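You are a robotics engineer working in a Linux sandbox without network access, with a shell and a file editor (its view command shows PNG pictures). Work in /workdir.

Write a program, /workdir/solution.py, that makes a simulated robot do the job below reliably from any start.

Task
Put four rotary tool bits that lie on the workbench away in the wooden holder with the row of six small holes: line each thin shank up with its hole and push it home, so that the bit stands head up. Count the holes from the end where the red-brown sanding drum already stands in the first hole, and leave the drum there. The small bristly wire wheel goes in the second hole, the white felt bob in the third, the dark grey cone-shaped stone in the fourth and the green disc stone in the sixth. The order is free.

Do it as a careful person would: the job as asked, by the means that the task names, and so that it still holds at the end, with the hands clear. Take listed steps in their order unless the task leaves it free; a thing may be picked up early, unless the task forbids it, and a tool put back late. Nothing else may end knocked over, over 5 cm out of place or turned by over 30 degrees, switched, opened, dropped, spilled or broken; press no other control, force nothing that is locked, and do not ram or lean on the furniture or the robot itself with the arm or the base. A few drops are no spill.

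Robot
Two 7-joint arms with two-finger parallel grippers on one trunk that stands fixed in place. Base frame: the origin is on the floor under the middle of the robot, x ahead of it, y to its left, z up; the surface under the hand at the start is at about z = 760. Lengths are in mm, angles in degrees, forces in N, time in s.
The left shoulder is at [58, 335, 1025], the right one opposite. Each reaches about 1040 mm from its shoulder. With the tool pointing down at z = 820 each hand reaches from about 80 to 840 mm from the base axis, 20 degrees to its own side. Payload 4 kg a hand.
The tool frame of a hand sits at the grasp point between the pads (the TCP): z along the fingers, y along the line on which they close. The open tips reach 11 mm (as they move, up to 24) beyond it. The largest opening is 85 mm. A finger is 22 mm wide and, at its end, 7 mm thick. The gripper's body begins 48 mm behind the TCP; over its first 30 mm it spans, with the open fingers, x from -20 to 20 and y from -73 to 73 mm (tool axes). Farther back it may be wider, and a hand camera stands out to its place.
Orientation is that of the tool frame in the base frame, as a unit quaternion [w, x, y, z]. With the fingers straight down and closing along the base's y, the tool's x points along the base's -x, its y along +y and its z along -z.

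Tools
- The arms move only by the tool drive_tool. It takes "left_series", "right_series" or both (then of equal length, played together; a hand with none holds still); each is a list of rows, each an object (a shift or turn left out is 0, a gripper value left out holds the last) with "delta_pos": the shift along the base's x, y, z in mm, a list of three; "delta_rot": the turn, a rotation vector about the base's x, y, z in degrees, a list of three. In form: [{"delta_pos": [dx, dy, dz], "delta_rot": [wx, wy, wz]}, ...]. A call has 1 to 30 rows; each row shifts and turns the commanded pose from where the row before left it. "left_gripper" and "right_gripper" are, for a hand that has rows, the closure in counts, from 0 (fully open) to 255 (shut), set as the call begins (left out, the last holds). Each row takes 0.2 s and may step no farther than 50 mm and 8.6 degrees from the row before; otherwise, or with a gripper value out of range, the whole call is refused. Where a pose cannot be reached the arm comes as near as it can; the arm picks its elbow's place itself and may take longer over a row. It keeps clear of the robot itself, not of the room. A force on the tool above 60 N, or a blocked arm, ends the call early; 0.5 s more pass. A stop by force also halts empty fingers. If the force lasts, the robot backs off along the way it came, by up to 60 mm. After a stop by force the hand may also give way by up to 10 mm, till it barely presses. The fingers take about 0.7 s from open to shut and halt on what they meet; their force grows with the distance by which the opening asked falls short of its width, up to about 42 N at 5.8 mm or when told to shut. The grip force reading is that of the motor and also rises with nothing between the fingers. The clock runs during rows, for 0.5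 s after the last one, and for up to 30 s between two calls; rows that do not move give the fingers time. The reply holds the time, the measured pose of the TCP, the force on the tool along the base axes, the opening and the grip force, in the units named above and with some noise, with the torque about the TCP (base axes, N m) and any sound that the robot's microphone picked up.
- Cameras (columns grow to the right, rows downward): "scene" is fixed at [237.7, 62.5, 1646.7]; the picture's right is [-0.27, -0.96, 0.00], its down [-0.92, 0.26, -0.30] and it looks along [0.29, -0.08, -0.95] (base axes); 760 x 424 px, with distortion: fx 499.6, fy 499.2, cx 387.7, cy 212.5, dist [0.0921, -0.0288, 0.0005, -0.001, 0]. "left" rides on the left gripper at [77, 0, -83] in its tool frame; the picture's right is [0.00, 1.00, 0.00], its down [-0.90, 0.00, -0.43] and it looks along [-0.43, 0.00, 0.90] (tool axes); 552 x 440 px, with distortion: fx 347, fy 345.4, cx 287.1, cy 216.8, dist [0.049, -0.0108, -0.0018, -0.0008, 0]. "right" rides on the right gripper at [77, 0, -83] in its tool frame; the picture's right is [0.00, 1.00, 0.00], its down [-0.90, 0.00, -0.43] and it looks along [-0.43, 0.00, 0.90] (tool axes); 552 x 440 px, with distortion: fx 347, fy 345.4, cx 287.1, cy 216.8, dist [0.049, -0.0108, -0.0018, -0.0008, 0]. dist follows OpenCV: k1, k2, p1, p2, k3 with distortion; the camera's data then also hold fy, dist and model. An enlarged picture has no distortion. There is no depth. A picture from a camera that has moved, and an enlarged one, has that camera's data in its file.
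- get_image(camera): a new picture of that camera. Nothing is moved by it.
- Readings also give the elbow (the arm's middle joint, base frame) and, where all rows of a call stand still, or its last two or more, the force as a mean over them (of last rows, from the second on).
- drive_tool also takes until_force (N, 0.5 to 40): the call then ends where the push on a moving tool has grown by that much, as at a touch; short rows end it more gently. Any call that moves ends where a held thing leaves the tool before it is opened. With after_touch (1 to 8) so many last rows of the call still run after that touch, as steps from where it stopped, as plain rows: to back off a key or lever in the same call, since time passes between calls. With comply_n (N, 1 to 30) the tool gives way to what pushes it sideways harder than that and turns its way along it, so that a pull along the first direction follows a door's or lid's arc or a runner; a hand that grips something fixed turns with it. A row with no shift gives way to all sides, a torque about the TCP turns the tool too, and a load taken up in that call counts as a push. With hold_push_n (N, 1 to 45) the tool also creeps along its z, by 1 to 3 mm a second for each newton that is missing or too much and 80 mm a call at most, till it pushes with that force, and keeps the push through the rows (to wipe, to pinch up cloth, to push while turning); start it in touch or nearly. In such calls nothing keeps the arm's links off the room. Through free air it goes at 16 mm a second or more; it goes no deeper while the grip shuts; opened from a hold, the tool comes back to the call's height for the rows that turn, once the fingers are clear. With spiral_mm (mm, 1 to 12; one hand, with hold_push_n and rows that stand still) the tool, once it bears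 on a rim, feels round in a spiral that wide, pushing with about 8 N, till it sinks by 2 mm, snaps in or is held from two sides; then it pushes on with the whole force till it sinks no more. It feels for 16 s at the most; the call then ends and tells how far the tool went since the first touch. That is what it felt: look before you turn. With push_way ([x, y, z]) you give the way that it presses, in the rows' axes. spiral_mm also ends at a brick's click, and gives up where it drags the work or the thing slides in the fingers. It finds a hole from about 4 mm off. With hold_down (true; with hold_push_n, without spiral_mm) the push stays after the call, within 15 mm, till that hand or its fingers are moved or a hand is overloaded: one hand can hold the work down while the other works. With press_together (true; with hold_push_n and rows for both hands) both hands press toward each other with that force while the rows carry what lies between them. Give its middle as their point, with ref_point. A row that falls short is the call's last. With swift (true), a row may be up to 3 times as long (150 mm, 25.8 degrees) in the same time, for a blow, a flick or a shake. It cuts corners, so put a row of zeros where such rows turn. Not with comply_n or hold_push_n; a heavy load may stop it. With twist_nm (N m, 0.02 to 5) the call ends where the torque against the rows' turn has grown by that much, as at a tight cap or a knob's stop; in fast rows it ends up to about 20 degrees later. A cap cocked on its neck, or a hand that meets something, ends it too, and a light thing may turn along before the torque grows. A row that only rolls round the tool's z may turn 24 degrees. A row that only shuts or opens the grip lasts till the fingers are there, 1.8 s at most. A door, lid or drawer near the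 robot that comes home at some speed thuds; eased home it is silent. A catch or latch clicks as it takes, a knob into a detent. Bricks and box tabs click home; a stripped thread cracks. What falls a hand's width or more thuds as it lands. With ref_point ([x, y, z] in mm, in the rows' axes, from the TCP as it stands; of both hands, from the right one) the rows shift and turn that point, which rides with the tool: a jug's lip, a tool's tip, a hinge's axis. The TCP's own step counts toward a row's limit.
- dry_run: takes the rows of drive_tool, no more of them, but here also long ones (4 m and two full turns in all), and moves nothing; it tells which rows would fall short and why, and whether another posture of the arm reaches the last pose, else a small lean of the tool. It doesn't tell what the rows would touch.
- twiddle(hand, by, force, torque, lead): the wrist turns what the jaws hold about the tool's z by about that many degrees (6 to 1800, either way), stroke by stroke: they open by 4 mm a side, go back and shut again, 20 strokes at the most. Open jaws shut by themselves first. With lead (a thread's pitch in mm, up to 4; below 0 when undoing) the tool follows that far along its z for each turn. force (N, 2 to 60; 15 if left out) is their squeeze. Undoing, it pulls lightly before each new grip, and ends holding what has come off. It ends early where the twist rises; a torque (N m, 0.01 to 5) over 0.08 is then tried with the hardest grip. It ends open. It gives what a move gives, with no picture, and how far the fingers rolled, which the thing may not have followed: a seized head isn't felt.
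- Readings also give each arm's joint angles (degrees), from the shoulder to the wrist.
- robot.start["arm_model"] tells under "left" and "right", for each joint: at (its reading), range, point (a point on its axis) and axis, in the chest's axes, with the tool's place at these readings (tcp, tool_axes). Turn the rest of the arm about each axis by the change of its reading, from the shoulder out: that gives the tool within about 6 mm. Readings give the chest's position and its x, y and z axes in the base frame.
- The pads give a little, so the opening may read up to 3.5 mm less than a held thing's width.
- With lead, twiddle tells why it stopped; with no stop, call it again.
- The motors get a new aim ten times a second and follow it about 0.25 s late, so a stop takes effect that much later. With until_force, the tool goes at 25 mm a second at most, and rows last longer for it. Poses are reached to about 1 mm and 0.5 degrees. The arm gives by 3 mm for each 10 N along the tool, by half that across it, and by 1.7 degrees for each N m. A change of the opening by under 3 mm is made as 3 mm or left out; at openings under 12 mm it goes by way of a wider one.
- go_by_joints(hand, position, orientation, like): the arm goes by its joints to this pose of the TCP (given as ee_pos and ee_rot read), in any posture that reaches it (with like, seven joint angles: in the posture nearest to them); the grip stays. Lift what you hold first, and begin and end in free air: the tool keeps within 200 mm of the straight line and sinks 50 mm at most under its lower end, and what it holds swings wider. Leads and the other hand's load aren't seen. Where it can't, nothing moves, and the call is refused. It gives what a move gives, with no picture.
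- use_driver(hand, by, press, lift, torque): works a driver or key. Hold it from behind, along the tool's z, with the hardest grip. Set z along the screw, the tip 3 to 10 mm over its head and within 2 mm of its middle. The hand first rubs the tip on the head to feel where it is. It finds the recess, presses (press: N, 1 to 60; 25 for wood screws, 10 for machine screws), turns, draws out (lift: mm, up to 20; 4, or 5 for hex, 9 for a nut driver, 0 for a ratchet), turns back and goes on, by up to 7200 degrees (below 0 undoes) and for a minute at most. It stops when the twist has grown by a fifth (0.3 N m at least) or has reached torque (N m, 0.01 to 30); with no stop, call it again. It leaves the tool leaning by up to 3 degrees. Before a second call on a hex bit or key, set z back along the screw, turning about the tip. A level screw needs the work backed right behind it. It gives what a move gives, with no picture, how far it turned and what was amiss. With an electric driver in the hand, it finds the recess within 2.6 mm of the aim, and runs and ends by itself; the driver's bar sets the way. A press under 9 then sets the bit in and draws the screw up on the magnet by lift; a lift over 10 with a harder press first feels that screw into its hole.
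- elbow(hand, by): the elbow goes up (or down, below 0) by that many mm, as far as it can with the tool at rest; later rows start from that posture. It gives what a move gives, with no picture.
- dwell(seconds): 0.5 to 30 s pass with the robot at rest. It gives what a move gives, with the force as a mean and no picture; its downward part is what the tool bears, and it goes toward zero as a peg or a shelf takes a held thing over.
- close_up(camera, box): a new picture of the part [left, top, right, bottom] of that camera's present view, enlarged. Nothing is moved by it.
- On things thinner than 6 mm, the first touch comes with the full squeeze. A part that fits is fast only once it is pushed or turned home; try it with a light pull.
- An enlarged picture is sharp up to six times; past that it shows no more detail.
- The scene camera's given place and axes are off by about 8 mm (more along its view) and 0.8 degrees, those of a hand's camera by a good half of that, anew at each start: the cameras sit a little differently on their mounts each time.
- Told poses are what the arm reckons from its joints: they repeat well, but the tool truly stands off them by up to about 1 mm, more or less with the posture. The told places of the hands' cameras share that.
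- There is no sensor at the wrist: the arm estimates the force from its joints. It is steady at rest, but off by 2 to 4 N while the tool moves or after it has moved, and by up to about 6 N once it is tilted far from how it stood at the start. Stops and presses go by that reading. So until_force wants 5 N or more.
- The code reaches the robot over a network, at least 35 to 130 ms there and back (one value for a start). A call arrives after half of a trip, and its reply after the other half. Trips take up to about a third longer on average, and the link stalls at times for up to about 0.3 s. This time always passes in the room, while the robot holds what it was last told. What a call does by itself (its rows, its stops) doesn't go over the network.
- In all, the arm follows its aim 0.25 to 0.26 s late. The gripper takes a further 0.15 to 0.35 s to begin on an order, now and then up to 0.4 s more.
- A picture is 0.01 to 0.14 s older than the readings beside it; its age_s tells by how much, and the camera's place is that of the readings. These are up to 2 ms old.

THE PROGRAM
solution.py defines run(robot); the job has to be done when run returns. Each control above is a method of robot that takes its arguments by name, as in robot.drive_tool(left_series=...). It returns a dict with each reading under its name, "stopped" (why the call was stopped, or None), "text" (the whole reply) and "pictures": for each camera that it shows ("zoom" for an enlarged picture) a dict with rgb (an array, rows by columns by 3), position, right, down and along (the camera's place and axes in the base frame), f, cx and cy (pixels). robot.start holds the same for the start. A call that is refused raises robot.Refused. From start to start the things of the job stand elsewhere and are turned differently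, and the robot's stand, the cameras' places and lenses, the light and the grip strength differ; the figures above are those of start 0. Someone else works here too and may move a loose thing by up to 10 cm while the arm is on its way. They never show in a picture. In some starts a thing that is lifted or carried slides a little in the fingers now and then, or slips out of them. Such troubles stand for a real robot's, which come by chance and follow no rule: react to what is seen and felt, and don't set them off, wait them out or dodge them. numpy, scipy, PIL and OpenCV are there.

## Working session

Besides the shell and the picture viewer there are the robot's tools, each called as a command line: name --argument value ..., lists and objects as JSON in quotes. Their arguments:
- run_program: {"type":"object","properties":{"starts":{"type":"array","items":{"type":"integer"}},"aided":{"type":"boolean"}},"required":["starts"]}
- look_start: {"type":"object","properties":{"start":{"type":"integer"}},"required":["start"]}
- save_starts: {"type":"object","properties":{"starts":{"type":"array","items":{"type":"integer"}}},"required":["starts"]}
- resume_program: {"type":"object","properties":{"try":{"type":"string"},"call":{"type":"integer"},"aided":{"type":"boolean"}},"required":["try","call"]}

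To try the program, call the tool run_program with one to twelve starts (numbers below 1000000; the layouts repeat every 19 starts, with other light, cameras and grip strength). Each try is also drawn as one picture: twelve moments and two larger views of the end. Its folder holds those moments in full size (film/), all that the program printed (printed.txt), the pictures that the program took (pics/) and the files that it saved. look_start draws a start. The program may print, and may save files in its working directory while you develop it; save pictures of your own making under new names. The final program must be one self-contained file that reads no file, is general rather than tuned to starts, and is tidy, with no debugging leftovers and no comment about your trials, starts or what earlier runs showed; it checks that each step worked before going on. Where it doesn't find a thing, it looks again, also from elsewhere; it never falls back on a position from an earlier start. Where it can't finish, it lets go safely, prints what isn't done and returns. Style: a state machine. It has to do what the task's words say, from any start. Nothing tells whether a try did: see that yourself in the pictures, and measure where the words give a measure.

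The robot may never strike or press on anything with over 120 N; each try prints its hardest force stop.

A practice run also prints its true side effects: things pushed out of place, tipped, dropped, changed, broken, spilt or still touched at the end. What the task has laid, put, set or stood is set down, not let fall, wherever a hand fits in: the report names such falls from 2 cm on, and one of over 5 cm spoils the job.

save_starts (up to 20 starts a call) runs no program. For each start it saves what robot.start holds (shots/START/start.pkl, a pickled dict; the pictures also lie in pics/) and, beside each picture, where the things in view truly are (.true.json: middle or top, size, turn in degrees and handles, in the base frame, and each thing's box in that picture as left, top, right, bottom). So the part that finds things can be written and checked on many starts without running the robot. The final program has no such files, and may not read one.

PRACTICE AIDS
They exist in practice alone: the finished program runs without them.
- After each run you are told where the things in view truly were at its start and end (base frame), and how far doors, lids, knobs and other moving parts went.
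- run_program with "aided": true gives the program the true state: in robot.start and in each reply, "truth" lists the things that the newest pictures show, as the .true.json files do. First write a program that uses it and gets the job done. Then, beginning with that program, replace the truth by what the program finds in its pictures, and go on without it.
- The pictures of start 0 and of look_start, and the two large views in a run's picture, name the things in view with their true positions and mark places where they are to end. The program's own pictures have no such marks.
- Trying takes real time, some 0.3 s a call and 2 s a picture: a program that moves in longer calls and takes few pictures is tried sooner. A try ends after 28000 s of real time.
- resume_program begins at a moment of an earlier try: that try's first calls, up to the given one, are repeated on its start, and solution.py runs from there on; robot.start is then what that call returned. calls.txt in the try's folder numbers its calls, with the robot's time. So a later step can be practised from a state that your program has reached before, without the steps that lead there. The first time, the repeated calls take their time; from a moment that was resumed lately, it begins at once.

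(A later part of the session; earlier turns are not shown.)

```bash
cd /workdir && cat src/7_plan.py src/8_eyes.py src/9_job.py; cat dev/wrap.py
```

```text
# ---------------------------------------------------------------------------- plans

@dataclass
class Grip:
    arm: Arm
    pose: Pose      # where the bit is taken
    held: Bit       # the bit in the tool frame
    merit: float

    @property
    def opening(self):
        """Of the jaws while they come and go."""
        return 2 * self.held.kind.radius + 12.0


def holding(held, head, heading, elevation=90.0):
    """The tool's pose that puts a held bit's head here, its axis rising by this much along the heading."""
    axes = attitude(heading, np.degrees(np.arctan2(held.axis[0], held.axis[2])) - elevation)
    rest = Rotation.align_vectors(attitude(heading, -elevation)[:, 2], axes @ held.axis)[0].as_matrix()
    return Pose(head - rest @ axes @ held.head, rest @ axes)


def grips(arms, bench, bit):
    """The ways to take a bit by its head, the best first."""
    if bit.elevation > 80.0:
        headings = np.arange(-180.0, 180.0, 30.0)
    else:
        headings = azimuth(bit.axis) + np.array([0.0, 180.0])
    others, found = bench.solids(but=bit.kind), []
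    for heading in headings:
        for lean in (0.0, 10.0, 15.0, 20.0, 25.0, 30.0, -20.0):
            axes, sin, cos = attitude(heading, 90.0 + lean), np.sin(np.radians(abs(lean))), np.cos(np.radians(lean))
            spare = bit.head[2] - bench.height - BENCH_GAP - (PAD_HALF_WIDTH - 4.0) * sin
            offset = np.array([4.0 * np.sign(lean), 0.0, FINGERTIP - min(spare / cos, 7.0)])
            pose = Pose(bit.head - axes @ offset, axes)
            for arm in arms:
                grip = Grip(arm, pose, bit.seen_from(pose), 0.0)
                ease = min(arm.kinematics.ease(pose), arm.kinematics.ease(pose.shifted(UP * LIFT)))
                if ease > 4.0 and spare > 1.0:
                    room = clearance(pose, grip.opening, others)
                    grip.merit = min(room, 10.0) + min(ease, 20.0) / 4 - abs(lean) / 10 - abs(wrapped(heading)) / 100
                    if room > 1.0:
                        found.append(grip)
    return sorted(found, key=lambda grip: -grip.merit)


def seatings(bench, grip):
    """The headings at which a gripped bit can be pushed home, each with its merit, the best first."""
    goal, others, found = seated(grip.held.kind, bench.holder), bench.solids(but=grip.held.kind), []
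    for aside in np.arange(-180.0, 180.0, 10.0):
        heading = bench.holder.direction + 180.0 + aside
        pose = holding(grip.held, goal.head, heading)
        ease = min(grip.arm.kinematics.ease(pose), grip.arm.kinematics.ease(pose.shifted(UP * LIFT)))
        if ease > 6.0 and bench.headroom(pose, grip.opening) > 15.0:
            room = clearance(pose, grip.opening, others)
            if room > 1.0:
                found.append((heading, 2 * min(room, 3.0) + min(ease, 20.0) / 4 - abs(aside) / 30))
    return sorted(found, key=lambda seating: -seating[1])


def side_views(watcher, bench, grip, heading):
    """Two poses from which the other arm sees the shank over its hole, or None."""
    home = seated(grip.held.kind, bench.holder)
    bit = Bit(home.kind, home.head + UP * (HOLE_DEPTH + HOVER), UP)
    hole = bench.holder.holes[home.kind.hole]
    hand = hand_solids(holding(grip.held, bit.head, heading), 2 * home.kind.radius)
    hands = [solid for rise in (0.0, LIFT / 2, LIFT)
             for solid in hand_solids(holding(grip.held, home.head + rise * UP, heading), grip.opening)]
    things, views = bench.solids(but=home.kind), []
    for sight, ease, pose in watcher.vantages(hole + 15.0 * UP, np.arange(-180.0, 180.0, 5.0), 24.0, 240.0):
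        eye = pose.to_base(watcher.mount.position)
        if (bench.headroom(pose, FULL_OPENING) < 60.0 or watcher.kinematics.ease(pose.shifted(watcher.aside)) < 3.0
                or abs(np.sin(np.radians(sight - bench.holder.direction))) < 0.45
                or is_hidden(hole[None] + 4.0 * UP, eye, things + hand)[0]):
            continue
        start, end = open_stretch(bit, eye, things + hand)
        room = min(clearance(step, FULL_OPENING, hands + things)
                   for step in (pose, pose.shifted(watcher.aside / 2), pose.shifted(watcher.aside)))
        if end - start >= 14.0 and room > 15.0:
            views.append((sight, pose, min(end - start, 24.0) + min(ease, 20.0) / 2 + min(room, 35.0) / 4))
    pairs = [(min(first[2], second[2]) + min(wrapped(second[0] - first[0]), 55.0) / 3, [first[1], second[1]])
             for first, second in permutations(views, 2)
             if 30.0 <= wrapped(second[0] - first[0]) <= 60.0
             and np.linalg.norm(turn_between(first[1].axes, second[1].axes)) < 70.0]
    return max(pairs, key=lambda pair: pair[0])[1] if pairs else None


def seating_plan(arms, bench, options):
    """The best of these grips with a heading at the hole and the views that go with it, or None."""
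    distinct = {(grip.arm, *np.round(grip.held.axis, 1)): grip for grip in reversed(options)}.values()
    plans = [(grip.merit + merit, grip, heading) for grip in distinct for heading, merit in seatings(bench, grip)[:5]]
    for _, grip, heading in sorted(plans, key=lambda plan: -plan[0])[:30]:
        views = side_views(other(arms, grip.arm), bench, grip, heading)
        if views is not None:
            return grip, heading, views
    return None


def other(arms, arm):
    return arms[1 - arms.index(arm)]


# ---------------------------------------------------------------------------- looking

class Eyes:
    """Looks for things with the hand cameras and notes them on the bench."""

    STATIONS = ((520.0, -60.0), (450.0, 270.0), (480.0, -400.0), (660.0, 150.0), (480.0, 500.0), (380.0, 0.0))
    ALL_ROUND = np.arange(-180.0, 180.0, 30.0)
    TOWARDS_BENCH = np.arange(-90.0, 91.0, 30.0)

    def __init__(self, arms, bench):
        self.arms, self.bench = arms, bench

    def go_to_see(self, target, sights, depression, distance, arms=None):
        """Bring a free hand's camera to look at the target; returns its arm."""
        options = [(min(ease, 25.0) - np.linalg.norm(turn_between(arm.aim.axes, pose.axes)) / 10
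                    - np.linalg.norm(pose.position - arm.aim.position) / 40, arm, pose)
                   for arm in arms or self.arms if arm.opening > FULL_OPENING - 5.0
                   for _, ease, pose in arm.vantages(target, sights, depression, distance)
                   if self.bench.headroom(pose, FULL_OPENING) > 70.0]
        if not options:
            raise Setback(f"no camera gets a view of {np.round(target)}")
        _, arm, pose = max(options, key=lambda option: option[0])
        other(self.arms, arm).park()
        arm.travel(pose)
        return arm

    def overviews(self, first=None):
        """Views from above, over the given place and then all over the bench: (arm, middle, reach)."""
        places = [(np.array([x, y, self.bench.height]), 390.0) for x, y in self.STATIONS]
        for place, distance in [(first, 230.0)] * (first is not None) + places:
            try:
                arm = self.go_to_see(place, self.ALL_ROUND if place is first else [0.0], 88.0, distance)
            except Setback as setback:
                print(setback)
                continue
            yield arm, place, 0.8 * distance

    def find_holder(self):
        last = self.bench.holder
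        for arm, middle, reach in self.overviews(None if last is None else last.middle):
            top = np.append(middle[:2], self.bench.height + HOLDER_SIZE[2])
            holder = find_holder(arm.look(), top, reach, self.bench.heads)
            if holder is not None:
                self.bench.holder = holder
                return
        raise Setback("the holder was not found")

    def calibrate(self):
        """Measure the holder and both cameras' mounts by looking at the holes from several sides."""
        empty = [index for index in range(HOLE_COUNT) if index not in self.bench.heads]
        holes, sightings = self.bench.holder.holes[empty], []
        middle = holes.mean(axis=0)
        for arm in sorted(self.arms, key=lambda arm: arm.is_at(arm.parking)):
            for sight, depression in ((-70.0, 55.0), (0.0, 88.0), (0.0, 55.0), (70.0, 55.0), (150.0, 65.0)):
                sights = arm.outward * sight + np.array([0.0, -20.0, 20.0])
                if next(arm.vantages(middle, sights, depression, 230.0), None) is None:
                    continue
                view = self.go_to_see(middle, sights, depression, 230.0, [arm]).look(middle, 170.0)
                row = min(hole_rows(view, middle, 100.0, empty), key=lambda row: np.abs(row - holes).max(), default=None)
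                if row is not None and np.abs(row - holes).max() < 30.0:
                    sightings += [(arm.side, view, index, view.project(spot)) for index, spot in zip(empty, row)]
        if min(sum(side == arm.side for side, *_ in sightings) for arm in self.arms) < 2 * len(empty):
            raise Setback("the holes were not seen from enough sides")
        holder, errors, miss = calibrate(sightings, self.bench.holder)
        if miss > 3.0:
            raise Setback("the views of the holder do not agree")
        self.bench.holder, self.bench.height = holder, holder.bench_z
        for arm in self.arms:
            arm.mount_error = errors[arm.side]

    def bits_in_view(self, arm, middle, reach, wanted):
        """Each wanted bit that the camera sees, the nearest to the middle first, with its picture."""
        colours = Colours(arm.look())
        places = colours.blobs(np.append(middle[:2], self.bench.height + 20.0), reach)
        decoys = hand_solids(arm.pose, arm.opening) + bit_solids(seated(DRUM, self.bench.holder))
        for place in sorted(places, key=lambda place: np.linalg.norm(place - middle)):
            if is_hidden(place[None], colours.view.camera.position, decoys, 400.0)[0]:
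                continue
            enlarged = Colours(arm.look(place, 110.0))
            kind = enlarged.kind_at(place)
            if kind in wanted:
                bit, matches = fit_bit(kind, [enlarged], place, 6.0)
                if matches[0].sharpness > 0.5:
                    yield bit, enlarged

    def survey(self):
        """Note roughly where the loose bits are."""
        self.bench.loose.clear()
        wanted = [kind for kind in KINDS if kind not in self.bench.filled]
        for arm, middle, reach in self.overviews():
            for bit, _ in self.bits_in_view(arm, middle, reach, wanted):
                self.bench.loose[bit.kind] = bit
                wanted.remove(bit.kind)
            if not wanted:
                return

    def locate(self, kind):
        """Measure a bit from two sides, where it was last or else anywhere on the bench."""
        last = self.bench.loose.pop(kind, None)
        for arm, middle, reach in self.overviews(None if last is None else last.head):
            sightings = self.bits_in_view(arm, middle, reach, [kind])
            for rough, picture in list(sightings) if last is None or middle is not last.head else islice(sightings, 1):
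                bit = self.measure(rough, picture)
                if bit is not None:
                    self.bench.loose[kind] = bit
                    return bit
        raise Setback(f"the {kind.name} was not found")

    def measure(self, rough, picture):
        sight = rough.head - picture.view.camera.position
        if np.linalg.norm(sight) > 260.0 or angle_between(sight, -UP) > 12.0:
            picture = Colours(self.go_to_see(rough.head, self.ALL_ROUND, 88.0, 210.0).look(rough.head, 130.0))
            rough, _ = fit_bit(rough.kind, [picture], rough.head, 18.0)
        for sights in (self.TOWARDS_BENCH[2:5], self.TOWARDS_BENCH[:2], self.TOWARDS_BENCH[5:]):
            try:
                arm = self.go_to_see(rough.head, sights, 55.0, 210.0)
            except Setback:
                continue
            slanted = Colours(arm.look(rough.head, 110.0))
            bit, matches = fit_bit(rough.kind, [picture, slanted], rough.head, 16.0)
            if is_convincing(bit, matches) and bit.kind in (picture.kind_at(bit.head), slanted.kind_at(bit.head)):
                return bit.at_rest(self.bench.height)
        return None

    @staticmethod
    def offset(arm, bit):
        """How far to the side the bit appears from where it was measured; None if it is not there."""
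        colours = Colours(arm.look(bit.head, 100.0))
        match = Matcher(colours, bit.head, 8.0).match(bit.kind, bit.axis)
        shift = crossing([colours.view], [match.ray], bit.head) - bit.head
        return shift * [1.0, 1.0, 0.0] if match.sharpness > 0.5 and np.linalg.norm(shift) < 5.0 else None

    @staticmethod
    def hole(view, place):
        """Where a hole appears that is expected at this place; None if it does not."""
        spots = dark_spots(view, place, 8.0)
        return min(spots, key=lambda spot: np.linalg.norm(spot - place), default=None)


# ---------------------------------------------------------------------------- the job

class Job:
    """The state machine.  Each state does one step, checks it and returns the next state."""

    TRIES_PER_BIT = 8
    SETBACK_LIMIT = 40
    TOUCH = 6.0
    PUSH = 14.0

    def __init__(self, robot):
        link = Link(robot)
        self.arms = [Arm(link, "left"), Arm(link, "right")]
        self.bench = Bench()
        self.eyes = Eyes(self.arms, self.bench)
        self.calibrated = False
        self.tries = Counter()
        self.kind = self.grip = self.heading = self.views = None

    def run(self):
        state, setbacks = self.prepare, 0
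        while state is not None:
            try:
                state = state()
            except Setback as setback:
                print(f"{state.__name__}: {setback}")
                setbacks += 1
                state = self.recover if setbacks < self.SETBACK_LIMIT else None

    def prepare(self):
        for arm in self.arms:
            arm.set_opening(FULL_OPENING)
        self.eyes.find_holder()
        self.eyes.calibrate()
        self.calibrated = True
        self.eyes.survey()
        return self.choose

    def choose(self):
        left = [kind for kind in KINDS if kind not in self.bench.filled and self.tries[kind] < self.TRIES_PER_BIT]
        if not left:
            return self.finish
        self.kind = left[0]
        return self.find

    def find(self):
        self.tries[self.kind] += 1
        bit = self.eyes.locate(self.kind)
        miss = bit.head - seated(self.kind, self.bench.holder).head
        if np.linalg.norm(miss[:2]) < 6.0 and abs(miss[2]) < 3.5:
            print(f"the {self.kind.name} stands in hole {self.kind.hole + 1}")
            self.bench.filled.append(self.kind)
            del self.bench.loose[self.kind]
            return self.choose
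        plan = seating_plan(self.arms, self.bench, grips(self.arms, self.bench, bit))
        if plan is None:
            raise Setback("no plan")
        self.grip, self.heading, self.views = plan
        return self.take

    def take(self):
        arm, bit = self.grip.arm, self.bench.loose[self.kind]
        other(self.arms, arm).park()
        arm.travel(self.grip.pose.shifted(UP * LIFT))
        shift = self.eyes.offset(arm, bit)
        if shift is None:
            raise Setback(f"the {self.kind.name} is not where it was")
        goal = self.grip.pose.shifted(shift)
        arm.set_opening(self.grip.opening)
        arm.move(goal.shifted(UP * 45.0))
        low = self.bench.headroom(goal, self.grip.opening) < BENCH_GAP + 2.5
        if arm.feel(goal.shifted(UP * 5.0), self.TOUCH, 4.0):
            raise Setback("the fingers met something on their way down")
        if arm.feel(goal.shifted(UP * (-4.0 if low else 0.0)), self.TOUCH, 1.0):
            arm.move(Pose(np.append(goal.position[:2], arm.pose.position[2] + BENCH_GAP), goal.axes))
        arm.set_opening(0.0)
        if abs(arm.opening - (2 * self.kind.radius - 1.5)) > 4.0:
            arm.set_opening(self.grip.opening)
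            raise Setback(f"the fingers did not close on the {self.kind.name}'s head")
        arm.move(arm.aim.shifted(30.0 * (bit.axis if bit.elevation > 45.0 else UP)), 8.0)
        return self.carry

    def check_grip(self):
        if self.grip.arm.opening < self.kind.radius:
            self.bench.loose[self.kind] = self.grip.held.carried_by(self.grip.arm.pose)
            raise Setback(f"the {self.kind.name} slipped out of the fingers")

    def over_hole(self, height):
        """The pose in which the held bit stands upright with its tip this high over its hole."""
        head = self.bench.holder.holes[self.kind.hole] + UP * (self.kind.reach + height)
        return holding(self.grip.held, head, self.heading)

    def tip_height(self):
        return self.grip.held.carried_by(self.grip.arm.pose).tip[2] - self.bench.holder.first_hole[2]

    def carry(self):
        arm, watcher = self.grip.arm, other(self.arms, self.grip.arm)
        self.check_grip()
        arm.travel(self.over_hole(LIFT - HOLE_DEPTH))
        self.check_grip()
        watcher.travel(self.views[0].shifted(watcher.aside))
        watcher.move(self.views[0])
        hole = self.bench.holder.holes[self.kind.hole]
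        if self.eyes.hole(watcher.look(hole, 60.0), hole) is None:
            raise Setback("the holder is not where it was")
        arm.feel(self.over_hole(HOVER), self.TOUCH, 5.0)
        arm.move(self.over_hole(HOVER))
        return self.line_up

    def line_up(self):
        arm, watcher = self.grip.arm, other(self.arms, self.grip.arm)
        hole = self.bench.holder.holes[self.kind.hole]
        for _ in range(4):
            self.check_grip()
            bit, normals, misses = self.grip.held.carried_by(arm.pose), [], []
            for pose in self.views:
                if not watcher.is_at(pose):
                    watcher.move(pose)
                view = watcher.look(hole + UP * (HOVER + self.kind.reach) / 2, 65.0)
                stretch = open_stretch(bit, view.camera.position, hand_solids(arm.pose, arm.opening))
                normal, plainness = shank_plane(view, bit, stretch)
                spot = self.eyes.hole(view, hole)
                print("  view", stretch, plainness, None if spot is None else spot - hole)
                if spot is None or plainness < 0.1:
                    raise Setback("shank and hole were not both seen")
                normals.append(normal)
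                misses.append(normal @ (view.camera.position - spot))
            self.views.reverse()
            seen = bit_over_hole(bit, hole, normals, misses)
            print("  seen", seen.head - bit.head, seen.tip - hole, angle_between(seen.axis, UP))
            self.grip.held = seen.seen_from(arm.pose)
            arm.move(self.over_hole(HOVER))
            if angle_between(seen.axis, UP) < 0.6 and np.linalg.norm((seen.tip - hole)[:2]) < 0.8:
                break
        return self.push_home

    def push_home(self):
        arm, hole = self.grip.arm, self.bench.holder.holes[self.kind.hole]
        lag = np.zeros(3)
        for height in (6.0, 4.0, 2.5):
            arm.move(self.over_hole(height).shifted(lag), 2.0)
            error = (hole - self.grip.held.carried_by(arm.pose).tip) * [1.0, 1.0, 0.0]
            lag += 0.7 * error
            print("  at", height, error)
        touched = arm.feel(self.over_hole(-HOLE_DEPTH - 5.0).shifted(lag), self.TOUCH, 1.5)
        print("  touched", touched, self.tip_height(), self.grip.held.carried_by(arm.pose).tip - hole, arm.reading("contact_force"))
        if self.tip_height() > -4.0:
            arm.move(self.over_hole(HOVER), 5.0)
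            raise Setback("the shank met the rim")
        touched = arm.feel(self.over_hole(-HOLE_DEPTH - 8.0).shifted(lag), self.PUSH, 1.0)
        print("  pushed", touched, self.tip_height(), arm.reading("contact_force"))
        return self.let_go

    def let_go(self):
        arm, watcher = self.grip.arm, other(self.arms, self.grip.arm)
        arm.set_opening(self.grip.opening)
        self.bench.loose[self.kind] = seated(self.kind, self.bench.holder)
        arm.move(arm.aim.shifted(-35.0 * arm.aim.axes[:, 2]), 8.0)
        watcher.look(self.bench.loose[self.kind].head, 80.0)
        watcher.move(watcher.aim.shifted(watcher.aside))
        watcher.park()
        arm.rise_to(TRAVEL_Z)
        arm.set_opening(FULL_OPENING)
        self.grip = None
        return self.find

    def recover(self):
        return None

    def finish(self):
        for arm in self.arms:
            arm.park()


def run(robot):
    Job(robot).run()
"""dev logging around sol"""
import sys,pickle,time; sys.path.insert(0,'/workdir/dev')
import sol
from sol import *
np.set_printoptions(precision=2,suppress=True,linewidth=200)
LOG=open('log.txt','w'); REC=[]; N=[0]; T={}
def log(*a): print(*a,file=LOG,flush=True)
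_print=print
def both(*a): log('##',*a); _print(*a)
sol.print=both
_call=Link.call
def call(self,control,**kw):
    N[0]+=1
    r=_call(self,control,**kw)
    for t in r.get('truth',[]): T[t['name']]=t
    if control in('drive_tool','go_by_joints'):
        side=kw.get('hand') or ('left' if 'left_series' in kw else 'right')
        opt={k:v for k,v in kw.items() if not k.endswith('series') and k not in('position','orientation','like')}
        ax=Rotation.from_quat(np.roll(r[side+'_ee_rot'],-1)).as_matrix()
        log(N[0],'t%.1f'%r['time'],control[:5],side[0],len(kw.get(side+'_series',[])),opt,np.array(r[side+'_ee_pos']),np.round(heading_and_pitch(ax)),'gap',r[side+'_finger_gap'],'F',np.array(r[side+'_contact_force']),'J',np.round(r[side+'_joint angles']).astype(int),r['stopped'] or '', 'SOUND '+r['text'][r['text'].lower().find('sound'):][:80] if 'sound' in r['text'].lower() else '')
    elif control=='dry_run':
        if 'fall short' in r['text']: log(N[0],'dry',r['text'][:200].replace('\n',' '))
    else: log(N[0],control,kw)
    return r
Link.call=call
_fit=sol.fit_bit
def fit(kind,pics,guess,slack):
    b,m=_fit(kind,pics,guess,slack); log('  fit',kind.name,len(pics),b.head,'az %.0f el %.0f'%(azimuth(b.axis),b.elevation),[('%.2f %.2f'%(x.sharpness,x.shank)) for x in m]); return b,m
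sol.fit_bit=fit
_sp=sol.shank_plane
def sp(view,bit,stretch):
    r=_sp(view,bit,stretch); REC.append(dict(n=N[0],rgb=view.rgb.astype(np.uint8),cam=(view.camera.position,view.camera.axes),f=view.focal,mid=view.middle,kind=bit.kind.hole,head=bit.head,axis=bit.axis,stretch=stretch,res=r)); pickle.dump(REC,open('shank.pkl','wb')); return r
sol.shank_plane=sp
_cal=sol.calibrate
def cal(s,h):
    r=_cal(s,h); log('  cal',len(s),r); return r
sol.calibrate=cal
_m=Matcher.match
_off=Eyes.offset
def off(arm,bit):
    ms=[]
    def m(self,k,a): r=_m(self,k,a); ms.append(r); return r
    Matcher.match=m; r=_off(arm,bit); Matcher.match=_m
    log('  offset',r,'%.2f %.2f'%(ms[0].sharpness,ms[0].shank)); return r
Eyes.offset=staticmethod(off)
```

```bash
cd /workdir && ls runs; cat runs/012_start0/log.txt | cut -c1-230; cat solution.py
```

```text
002_start0
003_start0
004_start0
005_start0
006_start0
007_start0
008_start1
010_start1
010_start13
010_start4
011_start1
011_start10
011_start13
011_start18
011_start21
011_start4
012_start0
013_start0
014_start0
1 t1.3 drive l 1 {'left_gripper': 0} [ 489.2  237.2 1036.6] [180.  90.] gap 85.3 F [ 0.   0.1 -0.2] J [-20  26 -49  84  19  78 150]  
2 t2.0 drive r 1 {'right_gripper': 0} [ 497.2 -220.3 1053.8] [180.  90.] gap 85.3 F [-0.1  0.1  0.1] J [-21  30 -60  80  26  84 143]  
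4 t7.1 drive l 22 {} [ 430.6  430.8 1009.4] [-20.  75.] gap 85.3 F [ 0.3 -1.6  0.6] J [-37   6 -14 110 -11  54  48]  
6 t9.1 drive r 6 {} [ 569.6  -60.  1056.6] [-180.   81.] gap 85.3 F [0.5 1.1 1.1] J [ 14  52 -49  32  33 110 140]  
7 close_up {'camera': 'right', 'box': [0, 0, 552, 440]}
8 dry right hand would fall short: row 9, 10 (row 9: joint 7 at its end (1 is at the shoulder); short by 15.0 mm and 6.0 degrees; another posture of the arm reaches the last pose)
10 t16.1 drive r 30 {} [614.3  20.8 930.3] [-55.  96.] gap 85.3 F [-0.3  0.2  0.9] J [ 27  56  -7  39   0  86 -87]  
11 t18.2 drive r 8 {} [625.2  39.3 901.4] [-110.  100.] gap 85.3 F [-1.2  0.1  0.2] J [  32   52    4   53  -10   69 -137]  
12 close_up {'camera': 'right', 'box': [128, 91, 448, 346]}
14 t21.9 drive r 14 {} [604.4  93.4 902.1] [-20.  63.] gap 85.3 F [-2.1 -0.1  0.4] J [ 51  52   4  58  25  62 -79]  
15 close_up {'camera': 'right', 'box': [124, 88, 447, 345]}
17 t23.7 drive r 4 {} [521.  122.9 885.1] [-20.  44.] gap 85.3 F [-2.6 -0.1 -0.4] J [  74   52   18   74   39   55 -106]  
18 t24.9 drive r 3 {} [520.5 123.  857. ] [-20.  44.] gap 85.3 F [-2.7  1.   0.8] J [  74   55   19   75   39   53 -108]  
19 close_up {'camera': 'right', 'box': [117, 0, 451, 266]}
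20 t26.1 drive r 2 {} [521.7 122.6 884.9] [-20.  45.] gap 85.3 F [-2.2 -0.1 -1.1] J [  74   52   18   74   38   55 -106]  
22 t28.7 drive r 9 {} [673.4  99.9 893.1] [30. 79.] gap 85.3 F [ 0.3 -0.2  0.3] J [ 27  67 -40  30  40  79 -16]  
23 close_up {'camera': 'right', 'box': [121, 152, 450, 414]}
25 t32.9 drive r 16 {} [ 429.5 -431.4 1010.9] [20. 75.] gap 85.3 F [-0.9  0.2  0. ] J [-83  17 -73 109  10  54  28]  
27 t35.4 drive l 9 {} [597.6 200.5 884.3] [-70.  45.] gap 85.3 F [-0.9 -2.2 -2.3] J [-35  48 -41 100 -28  32 100]  
28 t36.5 drive l 3 {} [597.6 200.9 856.3] [-70.  45.] gap 85.3 F [-2.7 -1.3 -1.5] J [-35  52 -42 101 -28  29 102]  
29 close_up {'camera': 'left', 'box': [121, 0, 456, 267]}
30 t37.8 drive l 2 {} [597.6 201.  884.6] [-70.  45.] gap 85.3 F [-1.8 -2.2 -1.7] J [-35  48 -42 100 -28  32 100]  
32 t40.8 drive l 8 {} [625.1  88.2 898.5] [-20.  52.] gap 85.3 F [-0.1 -1.8  1.1] J [ 36  32  16 109 -74   5  67]  
33 close_up {'camera': 'left', 'box': [124, 154, 452, 415]}
35 t43.1 drive l 7 {} [520.7  39.8 884.7] [20. 44.] gap 85.3 F [ 1.3 -1.4  0.4] J [  60   38    8  106 -115  -44   53]  
36 t44.3 drive l 3 {} [521.4  39.7 856.6] [20. 44.] gap 85.3 F [-0.2 -0.4  1. ] J [  61   42    9  107 -112  -42   48]  
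37 close_up {'camera': 'left', 'box': [121, 0, 455, 266]}
38 t45.5 drive l 2 {} [520.6  39.9 885.1] [20. 44.] gap 85.3 F [ 0.9 -0.1  0.2] J [  60   38    7  106 -114  -44   52]  
40 t47.2 drive l 5 {} [557.6 -14.3 884.1] [50. 44.] gap 85.3 F [ 0.7 -0.9  1.8] J [  58   57    6   63 -140  -78   61]  
41 t48.3 drive l 3 {} [558.7 -13.9 857. ] [50. 44.] gap 85.3 F [ 0.4 -0.5  2.4] J [  58   59    5   64 -139  -76   59]  
42 close_up {'camera': 'left', 'box': [121, 0, 455, 266]}
43 t49.6 drive l 2 {} [558.3 -13.8 884.8] [50. 44.] gap 85.3 F [0.5 0.2 1.8] J [  57   57    5   63 -139  -78   60]  
45 t52.2 drive l 10 {} [677.9  76.3 892.9] [-10.  79.] gap 85.3 F [-0.8  0.   1.2] J [   5   55  -44   61 -137  -67  143]  
46 close_up {'camera': 'left', 'box': [124, 153, 452, 415]}
  cal 45 (Holder(first_hole=array([641.04, 179.89, 782.54]), direction=np.float64(-90.11977361487969)), {'left': array([-0.41, -4.43,  4.02,  0.14,  0.34,  0.54]), 'right': array([ 1.6 ,  3.2 ,  1.5 ,  0.15,  0.13, -0.1 ])}, 0.578
48 t55.0 drive l 9 {} [ 444.9  -56.2 1057.5] [ 0. 77.] gap 85.3 F [-0.6 -1.4  1.1] J [  26   34  -47   70 -144  -82  110]  
49 close_up {'camera': 'left', 'box': [0, 0, 552, 440]}
50 close_up {'camera': 'left', 'box': [161, 15, 299, 125]}
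  fit cone stone 1 [570.2   -2.38 780.18] az 0 el 10 ['0.84 0.68']
51 close_up {'camera': 'left', 'box': [143, 129, 273, 232]}
  fit wire wheel 1 [462.09  27.91 780.97] az 165 el -74 ['0.90 0.48']
52 close_up {'camera': 'left', 'box': [276, 0, 418, 113]}
  fit disc stone 1 [ 613.01 -118.48  780.92] az 0 el 16 ['0.89 0.73']
53 close_up {'camera': 'left', 'box': [249, 198, 372, 297]}
54 close_up {'camera': 'left', 'box': [206, 201, 329, 299]}
55 close_up {'camera': 'left', 'box': [166, 199, 290, 298]}
56 close_up {'camera': 'left', 'box': [66, 71, 200, 178]}
  fit felt bob 1 [520.59  97.8  779.65] az -89 el -8 ['0.89 0.58']
57 close_up {'camera': 'left', 'box': [340, 199, 463, 298]}
58 close_up {'camera': 'left', 'box': [93, 202, 216, 300]}
60 t59.9 drive l 6 {} [392.4  30.8 917.7] [ 0. 77.] gap 85.3 F [ 0.8 -0.9  1.3] J [  16   29  -46  106 -140  -53   98]  
61 close_up {'camera': 'left', 'box': [0, 0, 552, 440]}
62 close_up {'camera': 'left', 'box': [184, 34, 400, 206]}
  fit wire wheel 1 [465.04  24.86 780.62] az 7 el -74 ['0.81 0.66']
63 dry left hand would fall short: row 13, 14, 15, 16, 17, 18, 19 (row 13: joint 6, 7 at its end (1 is at the shoulder); short by 3.0 mm and 6.0 degrees; another posture of the arm reaches the last pose)
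65 t66.9 drive l 28 {} [441.8   8.8 887.7] [-150.  100.] gap 85.3 F [0.3 0.8 2.5] J [  38   34  -11   93 -160  -53  -90]  
66 close_up {'camera': 'left', 'box': [175, 125, 405, 308]}
  fit wire wheel 2 [463.68  25.51 796.74] az 43 el 86 ['0.91 0.44', '0.92 0.02']
67 dry left hand would fall short: row 14, 15, 16, 17, 18, 19 (row 14: joint 5, 7 at its end (1 is at the shoulder); short by 0.0 mm and 7.0 degrees; another posture of the arm reaches the last pose)
69 t75.4 drive l 28 {} [466.4  25.4 892.8] [ 0. 90.] gap 85.3 F [0.6 0.2 0.9] J [   3   54  -68   86 -129  -76  104]  
70 close_up {'camera': 'left', 'box': [171, 125, 399, 307]}
  offset [-0.   -0.49  0.  ] 0.91 0.01
71 t77.1 drive l 1 {'left_gripper': 162} [466.4  25.4 892.9] [ 0. 90.] gap 30.9 F [0.6 0.1 0.9] J [   3   54  -68   86 -129  -76  104]  
72 t78.3 drive l 3 {} [465.9  24.6 858. ] [ 0. 90.] gap 30.9 F [ 0.  -0.5  1.5] J [   3   56  -66   88 -127  -72  102]  
73 t81.0 drive l 11 {'until_force': 6.0} [465.4  24.4 817.8] [ 0. 90.] gap 30.9 F [-0.2 -1.2  1.5] J [   4   60  -64   90 -123  -68  100]  
74 t82.8 drive l 6 {'until_force': 6.0} [465.9  24.8 813.7] [ 0. 90.] gap 30.9 F [-0.7 -0.7  1.8] J [   4   60  -63   90 -123  -67  100]  
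75 t84.1 drive l 1 {'left_gripper': 255} [465.8  24.8 813.7] [ 0. 90.] gap 18.4 F [-0.7 -0.6  2. ] J [   4   60  -63   90 -123  -67  100]  
76 t85.7 drive l 5 {} [466.3  24.5 843.8] [ 0. 90.] gap 18.4 F [-0.9 -0.7  0.2] J [   4   58  -65   89 -126  -70  101]  
77 t86.7 drive l 2 {} [466.8  24.7 884.1] [ 0. 90.] gap 18.4 F [-0.3 -1.2  1.3] J [   3   55  -68   86 -129  -74  104]  
79 t90.7 drive l 13 {} [643.6 146.8 899.4] [90. 90.] gap 18.4 F [-0.3 -1.   1.3] J [  -2   56  -49   59 -141  -80   51]  
81 t96.3 drive r 25 {} [525.8  15.3 919.2] [-175.  119.] gap 85.3 F [-1.6 -0.1  0.1] J [  9  50 -67  97  81  68  84]  
82 t98.3 drive r 7 {} [525.6 135.3 859.4] [-175.  119.] gap 85.3 F [-1.5 -0.2 -0.3] J [ 27  61 -60  80  85  71  82]  
83 close_up {'camera': 'right', 'box': [235, 223, 342, 307]}
84 t101.9 drive l 11 {'until_force': 6.0} [643.8 147.4 845.4] [90. 90.] gap 18.4 F [-1.2 -0.6  1.2] J [  -2   60  -48   63 -138  -73   49]  
85 t102.8 drive l 2 {} [643.7 147.2 845.3] [90. 90.] gap 18.4 F [-1.2 -0.6  1.3] J [  -2   60  -48   63 -138  -73   49]  
86 close_up {'camera': 'right', 'box': [227, 248, 349, 345]}
##   view (np.float64(14.0), np.float64(35.0)) 0.5561824440956116 [ 0.58 -0.19 -0.  ]
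87 t105.5 drive r 9 {} [587.4  52.2 909.2] [-120.  146.] gap 85.3 F [-0.5 -1.6 -1.9] J [-16  61 -66 108 134  16 102]  
88 close_up {'camera': 'right', 'box': [225, 86, 347, 183]}
##   view (np.float64(7.0), np.float64(35.0)) 0.6137207746505737 [-0.59 -0.1   0.  ]
##   seen [ 1.62 -3.05 -0.03] [ 3.58 -3.73  8.23] 1.1091720630334114
89 t107.0 drive l 2 {} [641.8 149.8 845.9] [90. 90.] gap 18.4 F [-0.5 -0.6  1.7] J [  -3   59  -48   65 -138  -71   48]  
90 close_up {'camera': 'right', 'box': [225, 85, 348, 183]}
##   view (np.float64(7.0), np.float64(35.0)) 0.6114089488983154 [-0.54 -0.04 -0.  ]
91 t109.8 drive r 9 {} [526.1 135.1 859. ] [-175.  119.] gap 85.3 F [-2.3  0.   0.1] J [ 26  61 -60  80  85  71  82]  
92 close_up {'camera': 'right', 'box': [227, 248, 349, 346]}
##   view (np.float64(15.0), np.float64(35.0)) 0.5446755290031433 [ 0.29 -0.44 -0.  ]
##   seen [-0.48 -0.39 -0.01] [ 2.41 -1.17  8.76] 0.5462955884497335
93 t111.0 drive l 2 {} [642.8 150.9 845.7] [90. 91.] gap 18.4 F [ 0.3 -1.3  1.8] J [  -3   59  -48   64 -138  -72   49]  
94 close_up {'camera': 'right', 'box': [227, 247, 349, 345]}
##   view (np.float64(14.0), np.float64(35.0)) 0.5635557174682617 [ 0.16 -0.48  0.  ]
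95 t113.9 drive r 9 {} [587.6  51.7 908.9] [-120.  145.] gap 85.3 F [-0.8 -1.9 -0.5] J [-16  60 -65 108 134  16 102]  
96 close_up {'camera': 'right', 'box': [226, 87, 348, 184]}
##   view (np.float64(7.0), np.float64(35.0)) 0.6006845235824585 [-0.76 -0.18  0.  ]
##   seen [ 0.2   0.09 -0.  ] [ 2.96 -0.55  8.47] 0.23649123167762823
97 t115.3 drive l 2 {} [642.7 150.8 845.4] [90. 91.] gap 18.4 F [ 0.  -0.9  1. ] J [  -3   59  -48   64 -138  -72   49]  
98 close_up {'camera': 'right', 'box': [226, 87, 348, 184]}
##   view (np.float64(7.0), np.float64(35.0)) 0.6020364761352539 [-0.76 -0.23  0.  ]
99 t118.2 drive r 9 {} [525.9 135.2 859.2] [-175.  120.] gap 85.3 F [-1.7 -0.4 -0.5] J [ 27  61 -59  80  85  70  82]  
100 close_up {'camera': 'right', 'box': [227, 247, 349, 345]}
##   view (np.float64(15.0), np.float64(35.0)) 0.5902324914932251 [ 0.22 -0.44 -0.  ]
##   seen [-0.12 -0.2   0.  ] [ 2.86 -0.71  8.48] 0.17621320315447894
101 t119.5 drive l 2 {} [642.7 150.5 845.3] [90. 91.] gap 18.4 F [-1.1 -1.   0.4] J [  -3   59  -48   64 -138  -72   49]  
102 t120.6 drive l 3 {} [642.7 150.3 842.4] [90. 91.] gap 18.4 F [-0.6 -0.6  1.6] J [  -3   59  -48   64 -138  -72   49]  
##   at 6.0 [-2.88  1.24 -0.  ]
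103 t121.8 drive l 3 {} [640.3 151.9 840.4] [90. 91.] gap 18.4 F [ 0.7 -1.1  1.5] J [  -3   59  -48   65 -138  -71   48]  
##   at 4.0 [-0.56 -0.29 -0.  ]
104 t122.8 drive l 2 {} [640.2 150.9 839.3] [90. 91.] gap 18.4 F [0.6 0.6 1.5] J [  -3   59  -48   65 -138  -71   48]  
##   at 2.5 [-0.46  0.71 -0.  ]
105 t126.7 drive l 17 {'until_force': 6.0} [640.3 151.3 818.7] [90. 91.] gap 18.4 F [1.  0.  6.1] J [  -3   61  -47   67 -137  -69   48]  
##   touched False -18.217705318745516 [  0.64  -0.39 -18.22] [1.0, 0.0, 6.1]
106 t128.1 drive l 4 {'until_force': 14.0} [640.6 151.1 818.6] [90. 91.] gap 18.4 F [-0.9  0.8 10.8] J [  -3   61  -47   66 -137  -69   48]  
##   pushed False -18.32482018478447 [-0.9, 0.8, 10.8]
107 t129.7 drive l 1 {'left_gripper': 162} [640.3 151.3 818.6] [90. 91.] gap 31.3 F [ 1.6 -0.1  1. ] J [  -3   61  -47   66 -137  -69   48]  
108 t131.4 drive l 6 {} [639.7 151.6 846.9] [90. 91.] gap 31.3 F [-1.4 -1.3  0.8] J [  -3   59  -48   65 -138  -72   48]  
109 close_up {'camera': 'right', 'box': [213, 233, 362, 352]}
110 t133.5 drive r 7 {} [526.1  15.4 919.6] [-175.  120.] gap 85.3 F [-1.9  0.2 -0.1] J [  9  48 -65  97  80  66  84]  
112 t139.1 drive r 25 {} [ 429.6 -431.2 1010.5] [20. 75.] gap 85.3 F [-1.1  0.2  0. ] J [-80  14 -68 109   6  54  32]  
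113 t140.1 drive l 2 {} [639.7 151.8 885.2] [90. 91.] gap 31.3 F [ 0.7 -0.3  0.6] J [  -3   57  -50   62 -140  -76   50]  
114 t141.6 drive l 1 {'left_gripper': 0} [639.8 151.7 885.2] [90. 91.] gap 85.3 F [ 0.8 -0.3  0.9] J [  -3   57  -50   62 -140  -76   50]  
116 t143.3 drive l 5 {} [612.3  96.4 944.5] [60. 82.] gap 85.3 F [-0.9 -2.   1.9] J [   7   53  -52   59 -132  -87   70]  
117 close_up {'camera': 'left', 'box': [0, 0, 552, 440]}
118 close_up {'camera': 'left', 'box': [188, 43, 385, 200]}
  fit wire wheel 1 [640.46 147.54 780.61] az -87 el -75 ['0.78 0.73']
120 t147.7 drive l 15 {} [629.4 152.1 914.7] [150. 114.] gap 85.3 F [ 0.2 -2.2 -0.2] J [ -14   40  -46   94 -140  -37  -17]  
121 close_up {'camera': 'left', 'box': [167, 23, 407, 214]}
  fit wire wheel 2 [640.67 148.4  801.77] az -34 el 86 ['0.91 0.45', '0.89 0.09']
123 t154.8 drive l 22 {} [643.9 146.2 896.2] [-60.  90.] gap 85.3 F [-0.9  0.2  1.7] J [   6   51  -27   60 -159  -73 -150]  
124 t155.7 drive l 2 {} [643.9 146.  896.2] [-60.  90.] gap 85.3 F [-0.9  0.3  1.6] J [   6   51  -27   60 -159  -73 -150]  
125 close_up {'camera': 'left', 'box': [176, 127, 400, 305]}
  offset [-0.67  1.18  0.  ] 0.93 0.08
126 t157.4 drive l 1 {'left_gripper': 162} [643.9 146.1 896.2] [-60.  90.] gap 31.6 F [-0.9  0.3  1.6] J [   6   51  -27   60 -159  -73 -150]  
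127 t158.6 drive l 3 {} [643.3 146.9 860.9] [-60.  90.] gap 31.6 F [ 0.7 -0.1  1.4] J [   6   53  -26   63 -158  -69 -151]  
128 t161.3 drive l 11 {'until_force': 6.0} [643.7 147.4 821.2] [-60.  90.] gap 31.6 F [ 0.4 -0.3  2.6] J [   6   55  -25   65 -157  -64 -152]  
129 t163.1 drive l 6 {'until_force': 6.0} [643.5 147.1 816.4] [-60.  90.] gap 31.6 F [ 0.8 -1.1  0.9] J [   6   56  -25   66 -157  -63 -152]  
130 t164.5 drive l 1 {'left_gripper': 255} [643.5 147.2 816.5] [-60.  90.] gap 18.4 F [ 1.  -0.9  1.1] J [   6   56  -25   66 -157  -63 -152]  
131 t166.0 drive l 5 {} [643.5 147.  846.5] [-60.  90.] gap 18.4 F [-0.2 -0.1  0.8] J [   6   54  -26   64 -157  -67 -151]  
132 t167.7 drive l 2 {} [643.4 147.1 885.3] [-60.  90.] gap 18.4 F [ 0.2 -0.9  1.7] J [   6   52  -27   61 -158  -72 -150]  
133 dry left hand would fall short: row 5, 6, 7, 8, 9, 10, 11, 12, 13, 14, 15, 16, 17, 18, 19 (row 5: joint 5, 7 at its end (1 is at the shoulder); short by 1.0 mm and 4.0 degrees; another posture of the arm 
135 t174.2 drive l 28 {} [643.3 144.5 901.6] [90. 90.] gap 18.4 F [ 0.3 -0.3  0.1] J [  -5   62  -66   58 -126  -87   44]  
136 t175.1 drive l 2 {} [643.4 144.5 901.8] [90. 90.] gap 18.4 F [ 0.3 -0.4  0.2] J [  -5   62  -66   58 -126  -87   44]  
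138 t180.8 drive r 25 {} [525.8  15.9 919.3] [-175.  120.] gap 85.3 F [-1.7 -0.3 -0.6] J [  9  49 -66  97  80  67  84]  
139 t182.7 drive r 7 {} [526.  134.9 858.7] [-175.  120.] gap 85.3 F [-1.3 -0.1 -1.2] J [ 27  60 -58  81  84  70  82]  
140 close_up {'camera': 'right', 'box': [234, 223, 341, 308]}
141 t185.7 drive l 11 {'until_force': 6.0} [643.6 144.5 848.1] [90. 90.] gap 18.4 F [ 1.7 -0.6  0.9] J [  -6   66  -64   62 -124  -81   42]  
142 t186.7 drive l 2 {} [643.6 144.5 848.1] [90. 90.] gap 18.4 F [ 1.7 -0.6  0.8] J [  -6   66  -64   62 -124  -81   42]  
143 close_up {'camera': 'right', 'box': [226, 247, 348, 345]}
##   view (np.float64(14.0), np.float64(35.0)) 0.46297308802604675 [ 0.55 -0.2  -0.  ]
144 t189.4 drive r 9 {} [587.   51.8 908.8] [-120.  145.] gap 85.3 F [-0.2 -1.4 -1.6] J [-16  60 -65 108 136  16 100]  
145 close_up {'camera': 'right', 'box': [225, 87, 347, 185]}
##   view (np.float64(7.0), np.float64(35.0)) 0.5974767208099365 [-0.39  0.27 -0.  ]
##   seen [ 1.86 -2.71  0.12] [ 7.2  -5.93 11.28] 4.225559634973296
146 t191.5 drive l 2 {} [643.  146.7 848.6] [90. 90.] gap 18.4 F [ 0.9 -1.3  1.2] J [  -4   68  -65   56 -126  -86   46]  
147 close_up {'camera': 'right', 'box': [226, 87, 348, 184]}
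##   view (np.float64(7.0), np.float64(35.0)) 0.5712447166442871 [-0.63  0.29 -0.  ]
148 t194.2 drive r 9 {} [525.8 135.  858.9] [-175.  120.] gap 85.3 F [-0.7  0.3 -0.2] J [ 27  60 -58  81  84  69  82]  
149 close_up {'camera': 'right', 'box': [227, 248, 349, 345]}
##   view (np.float64(13.0), np.float64(35.0)) 0.5601593852043152 [ 0.08 -0.24  0.  ]
##   seen [ 0.34  0.71 -0.01] [ 2.49 -3.36 11.5 ] 0.5998233146148365
150 t195.5 drive l 2 {} [643.3 146.9 849.1] [90. 90.] gap 18.4 F [ 0.1 -1.   0.9] J [  -4   68  -64   56 -126  -86   46]  
151 close_up {'camera': 'right', 'box': [227, 247, 350, 345]}
##   view (np.float64(13.0), np.float64(35.0)) 0.5698115825653076 [ 0.13 -0.26  0.  ]
152 t198.4 drive r 9 {} [587.7  51.4 908.7] [-120.  146.] gap 85.3 F [-0.8 -1.5 -0.9] J [-16  60 -64 108 138  15  98]  
153 close_up {'camera': 'right', 'box': [226, 87, 348, 184]}
##   view (np.float64(7.0), np.float64(35.0)) 0.5737133622169495 [-0.83  0.06  0.  ]
##   seen [ 0.39  0.01 -0.  ] [ 2.95 -2.99 11.68] 0.503075154311964
154 t199.8 drive l 2 {} [643.3 146.5 848.8] [90. 90.] gap 18.4 F [-0.6 -1.2  1.1] J [  -4   68  -64   57 -125  -86   45]  
155 close_up {'camera': 'right', 'box': [226, 87, 349, 184]}
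##   view (np.float64(7.0), np.float64(35.0)) 0.5839024782180786 [-0.81 -0.03 -0.  ]
156 t202.5 drive r 9 {} [525.5 135.3 858.8] [-175.  119.] gap 85.3 F [-1.6  0.   0. ] J [ 28  59 -56  80  82  68  82]  
157 close_up {'camera': 'right', 'box': [227, 248, 349, 346]}
##   view (np.float64(13.0), np.float64(35.0)) 0.5744739174842834 [ 0.34 -0.18 -0.  ]
##   seen [-0.24 -0.48  0.  ] [ 3.   -3.53 11.49] 0.10906150143148327
158 t203.8 drive l 2 {} [643.3 146.3 848.7] [90. 90.] gap 18.4 F [ 0.2 -0.6  1.2] J [  -4   68  -64   57 -125  -86   45]  
159 t205.0 drive l 3 {} [643.2 146.6 845.7] [90. 90.] gap 18.4 F [-0.9 -0.1  0.7] J [  -4   68  -64   57 -125  -85   45]  
##   at 6.0 [-2.92  3.36 -0.  ]
160 t206.3 drive l 3 {} [641.1 149.3 843.6] [90. 90.] gap 18.4 F [-0.7  0.2  1.1] J [  -5   68  -64   58 -125  -85   45]  
##   at 4.0 [-0.9   0.73 -0.  ]
161 t207.3 drive l 2 {} [639.9 149.6 842.4] [90. 90.] gap 18.4 F [-0.7 -0.4  1.1] J [  -5   68  -64   58 -125  -85   45]  
##   at 2.5 [ 0.38  0.35 -0.  ]
162 t209.9 drive l 17 {'until_force': 6.0} [640.1 149.2 833.4] [90. 90.] gap 18.4 F [-0.6 -1.4  2.3] J [  -5   68  -64   59 -125  -84   44] stopped in row 10 (left hand): the force on the tool changed by as much as was asked; the 
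##   touched True -3.8057397003805136 [-0.1  -0.83 -3.81] [-0.6, -1.4, 2.3]
163 t211.3 drive l 4 {} [640.1 150.5 846.2] [90. 90.] gap 18.4 F [-0.8 -1.4  0.6] J [  -5   67  -64   58 -126  -85   45]  
## push_home: the shank met the rim
import sys; sys.path.insert(0,'/workdir/dev')
from sol import *
np.set_printoptions(precision=2,suppress=True,linewidth=200)
def run(robot):
    R=dict(robot.start)
    def pos(): return np.array(R['left_ee_pos'])
    def drive(rows,**k):
        r=robot.drive_tool(left_series=[{'delta_pos':list(map(float,d))} for d in rows],**k); R.update(r); return r
    c=np.array([642.7-2.86,150.5+0.75]); rim=845.3-8.48-1.2
    Z=np.zeros(3)
    offs=[(1.3,0),(-1.3,0),(0,1.3),(0,-1.3),(1,1),(-1,1),(1,-1),(-1,-1)]
    for mode,off in [('slide',o) for o in offs]+[('spiral',o) for o in offs[:5]]:
        g=c+off
        d=np.append(g,rim+8)-pos(); drive([d/3]*3+[Z])
        d=np.append(g,rim+2)-pos(); drive([d/3]*3+[Z])
        r=drive([[0,0,-1]]*7,until_force=5); out=[f'{pos()-[*c,rim]}']
        if r['stopped'] and mode=='slide':
            for k in range(5):
                e=np.append(c-pos()[:2],0)
                drive([[0,0,-.7]]+[e*1.3/3]*3+[Z]); mid=pos()-[*c,rim]; f=R['left_contact_force'][2]
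                r=drive([[0,0,-1]]*5,until_force=5); out.append(f'{mid} f{f} {pos()[2]-rim:.1f}')
                if not r['stopped']: break
        elif r['stopped']:
            t=R['time']; r=drive([Z]*2,hold_push_n=10,spiral_mm=2.5,push_way=[0,0,-1]); out.append(f"{pos()-[*c,rim]} {r['left_contact_force']} {r['time']-t:.1f}s {r['stopped']}")
            if off==offs[0]: print(r['text'][:330])
        print(mode,' | '.join(out))
        drive([[0,0,(rim+8-pos()[2])/5]]*5)
```

View /workdir/start0/pics/000_scene.png

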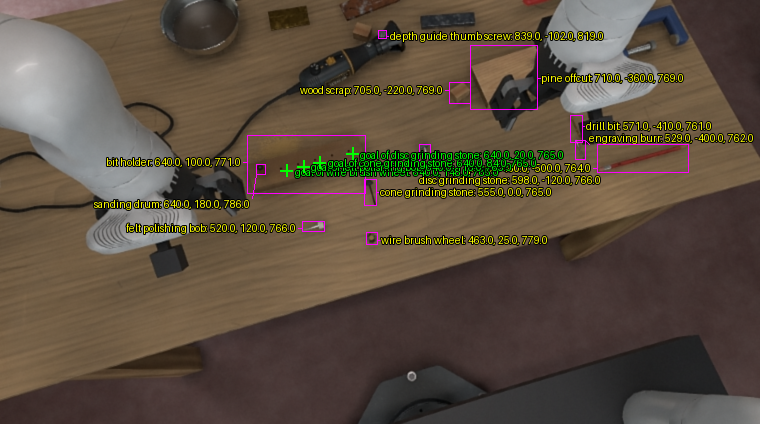

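```bash
cd /workdir && cat dev/shk.py dev/offl.py dev/t7.py; python dev/shk.py runs/012_start0 0 1 8 9
```

```text
from offl import *
def mkview(r):
    a=r['cam'][1]; return View(dict(rgb=r['rgb'],position=r['cam'][0],right=a[:,0],down=a[:,1],along=a[:,2],f=r['f'],cx=r['mid'][0],cy=r['mid'][1]),np.zeros(6))
def kind_of(h): return [k for k in KINDS if k.hole==h][0]
def overlay(r,n=None,size=(300,440)):
    v=mkview(r); b=Bit(kind_of(r['kind']),r['head'],r['axis']); n=r['res'][0] if n is None else n
    im=np.clip(r['rgb']*1.4,0,255).astype(np.uint8).copy()
    for d in np.arange(r['stretch'][0],r['stretch'][1]+.1,3.0):
        p=b.head-d*b.axis; p=p-n*(n@(p-v.camera.position))
        for s in (-1,1): 
            q=v.project(p+s*n*SHANK_RADIUS); cv2.circle(im,(int(q[0]*16),int(q[1]*16)),16,(0,255,0),-1,cv2.LINE_AA,4)
    h,w=im.shape[:2]; im=im[:size[1],w//2-size[0]//2:w//2+size[0]//2]
    if v.camera.axes[2,1]>0: im=im[::-1,::-1].copy()
    im=np.pad(im,((0,size[1]-im.shape[0]),(0,0),(0,0)))
    cv2.putText(im,'%d %.2f'%(r['n'],r['res'][1]),(3,14),0,0.5,(255,255,0))
    return im
if __name__=='__main__':
    R=pickle.load(open(sys.argv[1]+'/shank.pkl','rb')); idx=[int(i) for i in sys.argv[2:]] or range(len(R))
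    ims=[overlay(R[i]) for i in idx]
    while len(ims)>6 and len(ims)%6: ims.append(ims[0]*0)
    Image.fromarray(np.vstack([np.hstack(ims[i:i+6]) for i in range(0,len(ims),6)])).save('/workdir/my/shk.png')
import sys,json,pickle,glob,os; sys.path.insert(0,'/workdir/dev')
import numpy as np, cv2
from PIL import Image
from sol import *
np.set_printoptions(precision=2,suppress=True,linewidth=200)
def startview(s,c):
    st=pickle.load(open(f'/workdir/shots/{s}/start.pkl','rb')); p=dict(st.get('pictures',st)[c])
    K=np.array([[p['f'],0,p['cx']],[0,p['fy'],p['cy']],[0,0,1]]);K2=K.copy();K2[1,1]=p['f']
    p['rgb']=cv2.undistort(p['rgb'],K,np.array(p['dist']),None,K2)
    return View(p,np.zeros(6))
def truth(s):
    T={}
    for c in ['scene','left','right']:
        for t in json.load(open(f'/workdir/shots/{s%19}/pics/000_{c}.true.json'))['things']: T.setdefault(t['name'],t)
    return T
def loadpic(path):
    p=json.load(open(path[:-4]+'.json')); p['rgb']=np.array(Image.open(path).convert('RGB')); return p
from offl import *
import time
class R: pass
def setup(s):
    st=pickle.load(open(f'/workdir/shots/{s}/start.pkl','rb')); r=R(); r.start=st
    L=Link(r); arms=[Arm(L,k) for k in('left','right')]; T=truth(s); hx,hy,_=T['bit holder']['centre']
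    B=Bench(); B.holder=Holder(np.array([hx,hy+80,782.]),-90.)
    W,F,C,D=KINDS
    B.loose={W:Bit(W,np.array(T['wire brush wheel']['centre'][:2]+[797.5]),UP),F:lying(F,np.array([hx-120,hy+4,760.]),-90),C:lying(C,np.array([hx-68,hy-100,760.]),0),D:lying(D,np.array([hx-25,hy-220,760.]),0)}
    return arms,B
if __name__=='__main__':
  for s in range(19):
    arms,B=setup(s)
    for k in KINDS:
        t0=time.time(); G=grips(arms,B,B.loose[k]); P=seating_plan(arms,B,G)
        if P is None: print(s,k.name,'NO PLAN',len(G)); 
        else:
            g,h,V=P; w=other(arms,g.arm); home=holding(g.held,seated(k,B.holder).head,h)
            print(s,k.name,g.arm.side,np.round(heading_and_pitch(g.pose.axes)),g.held.head,'ins',np.round(heading_and_pitch(home.axes)),'room %.1f'%clearance(home,g.opening,B.solids(k)),[(np.round(heading_and_pitch(v.axes)).tolist(),round(w.kinematics.ease(v)),round(w.kinematics.ease(v.shifted(w.aside)))) for v in V],'%.1fs'%(time.time()-t0))
        del B.loose[k]; B.filled.append(k)
```

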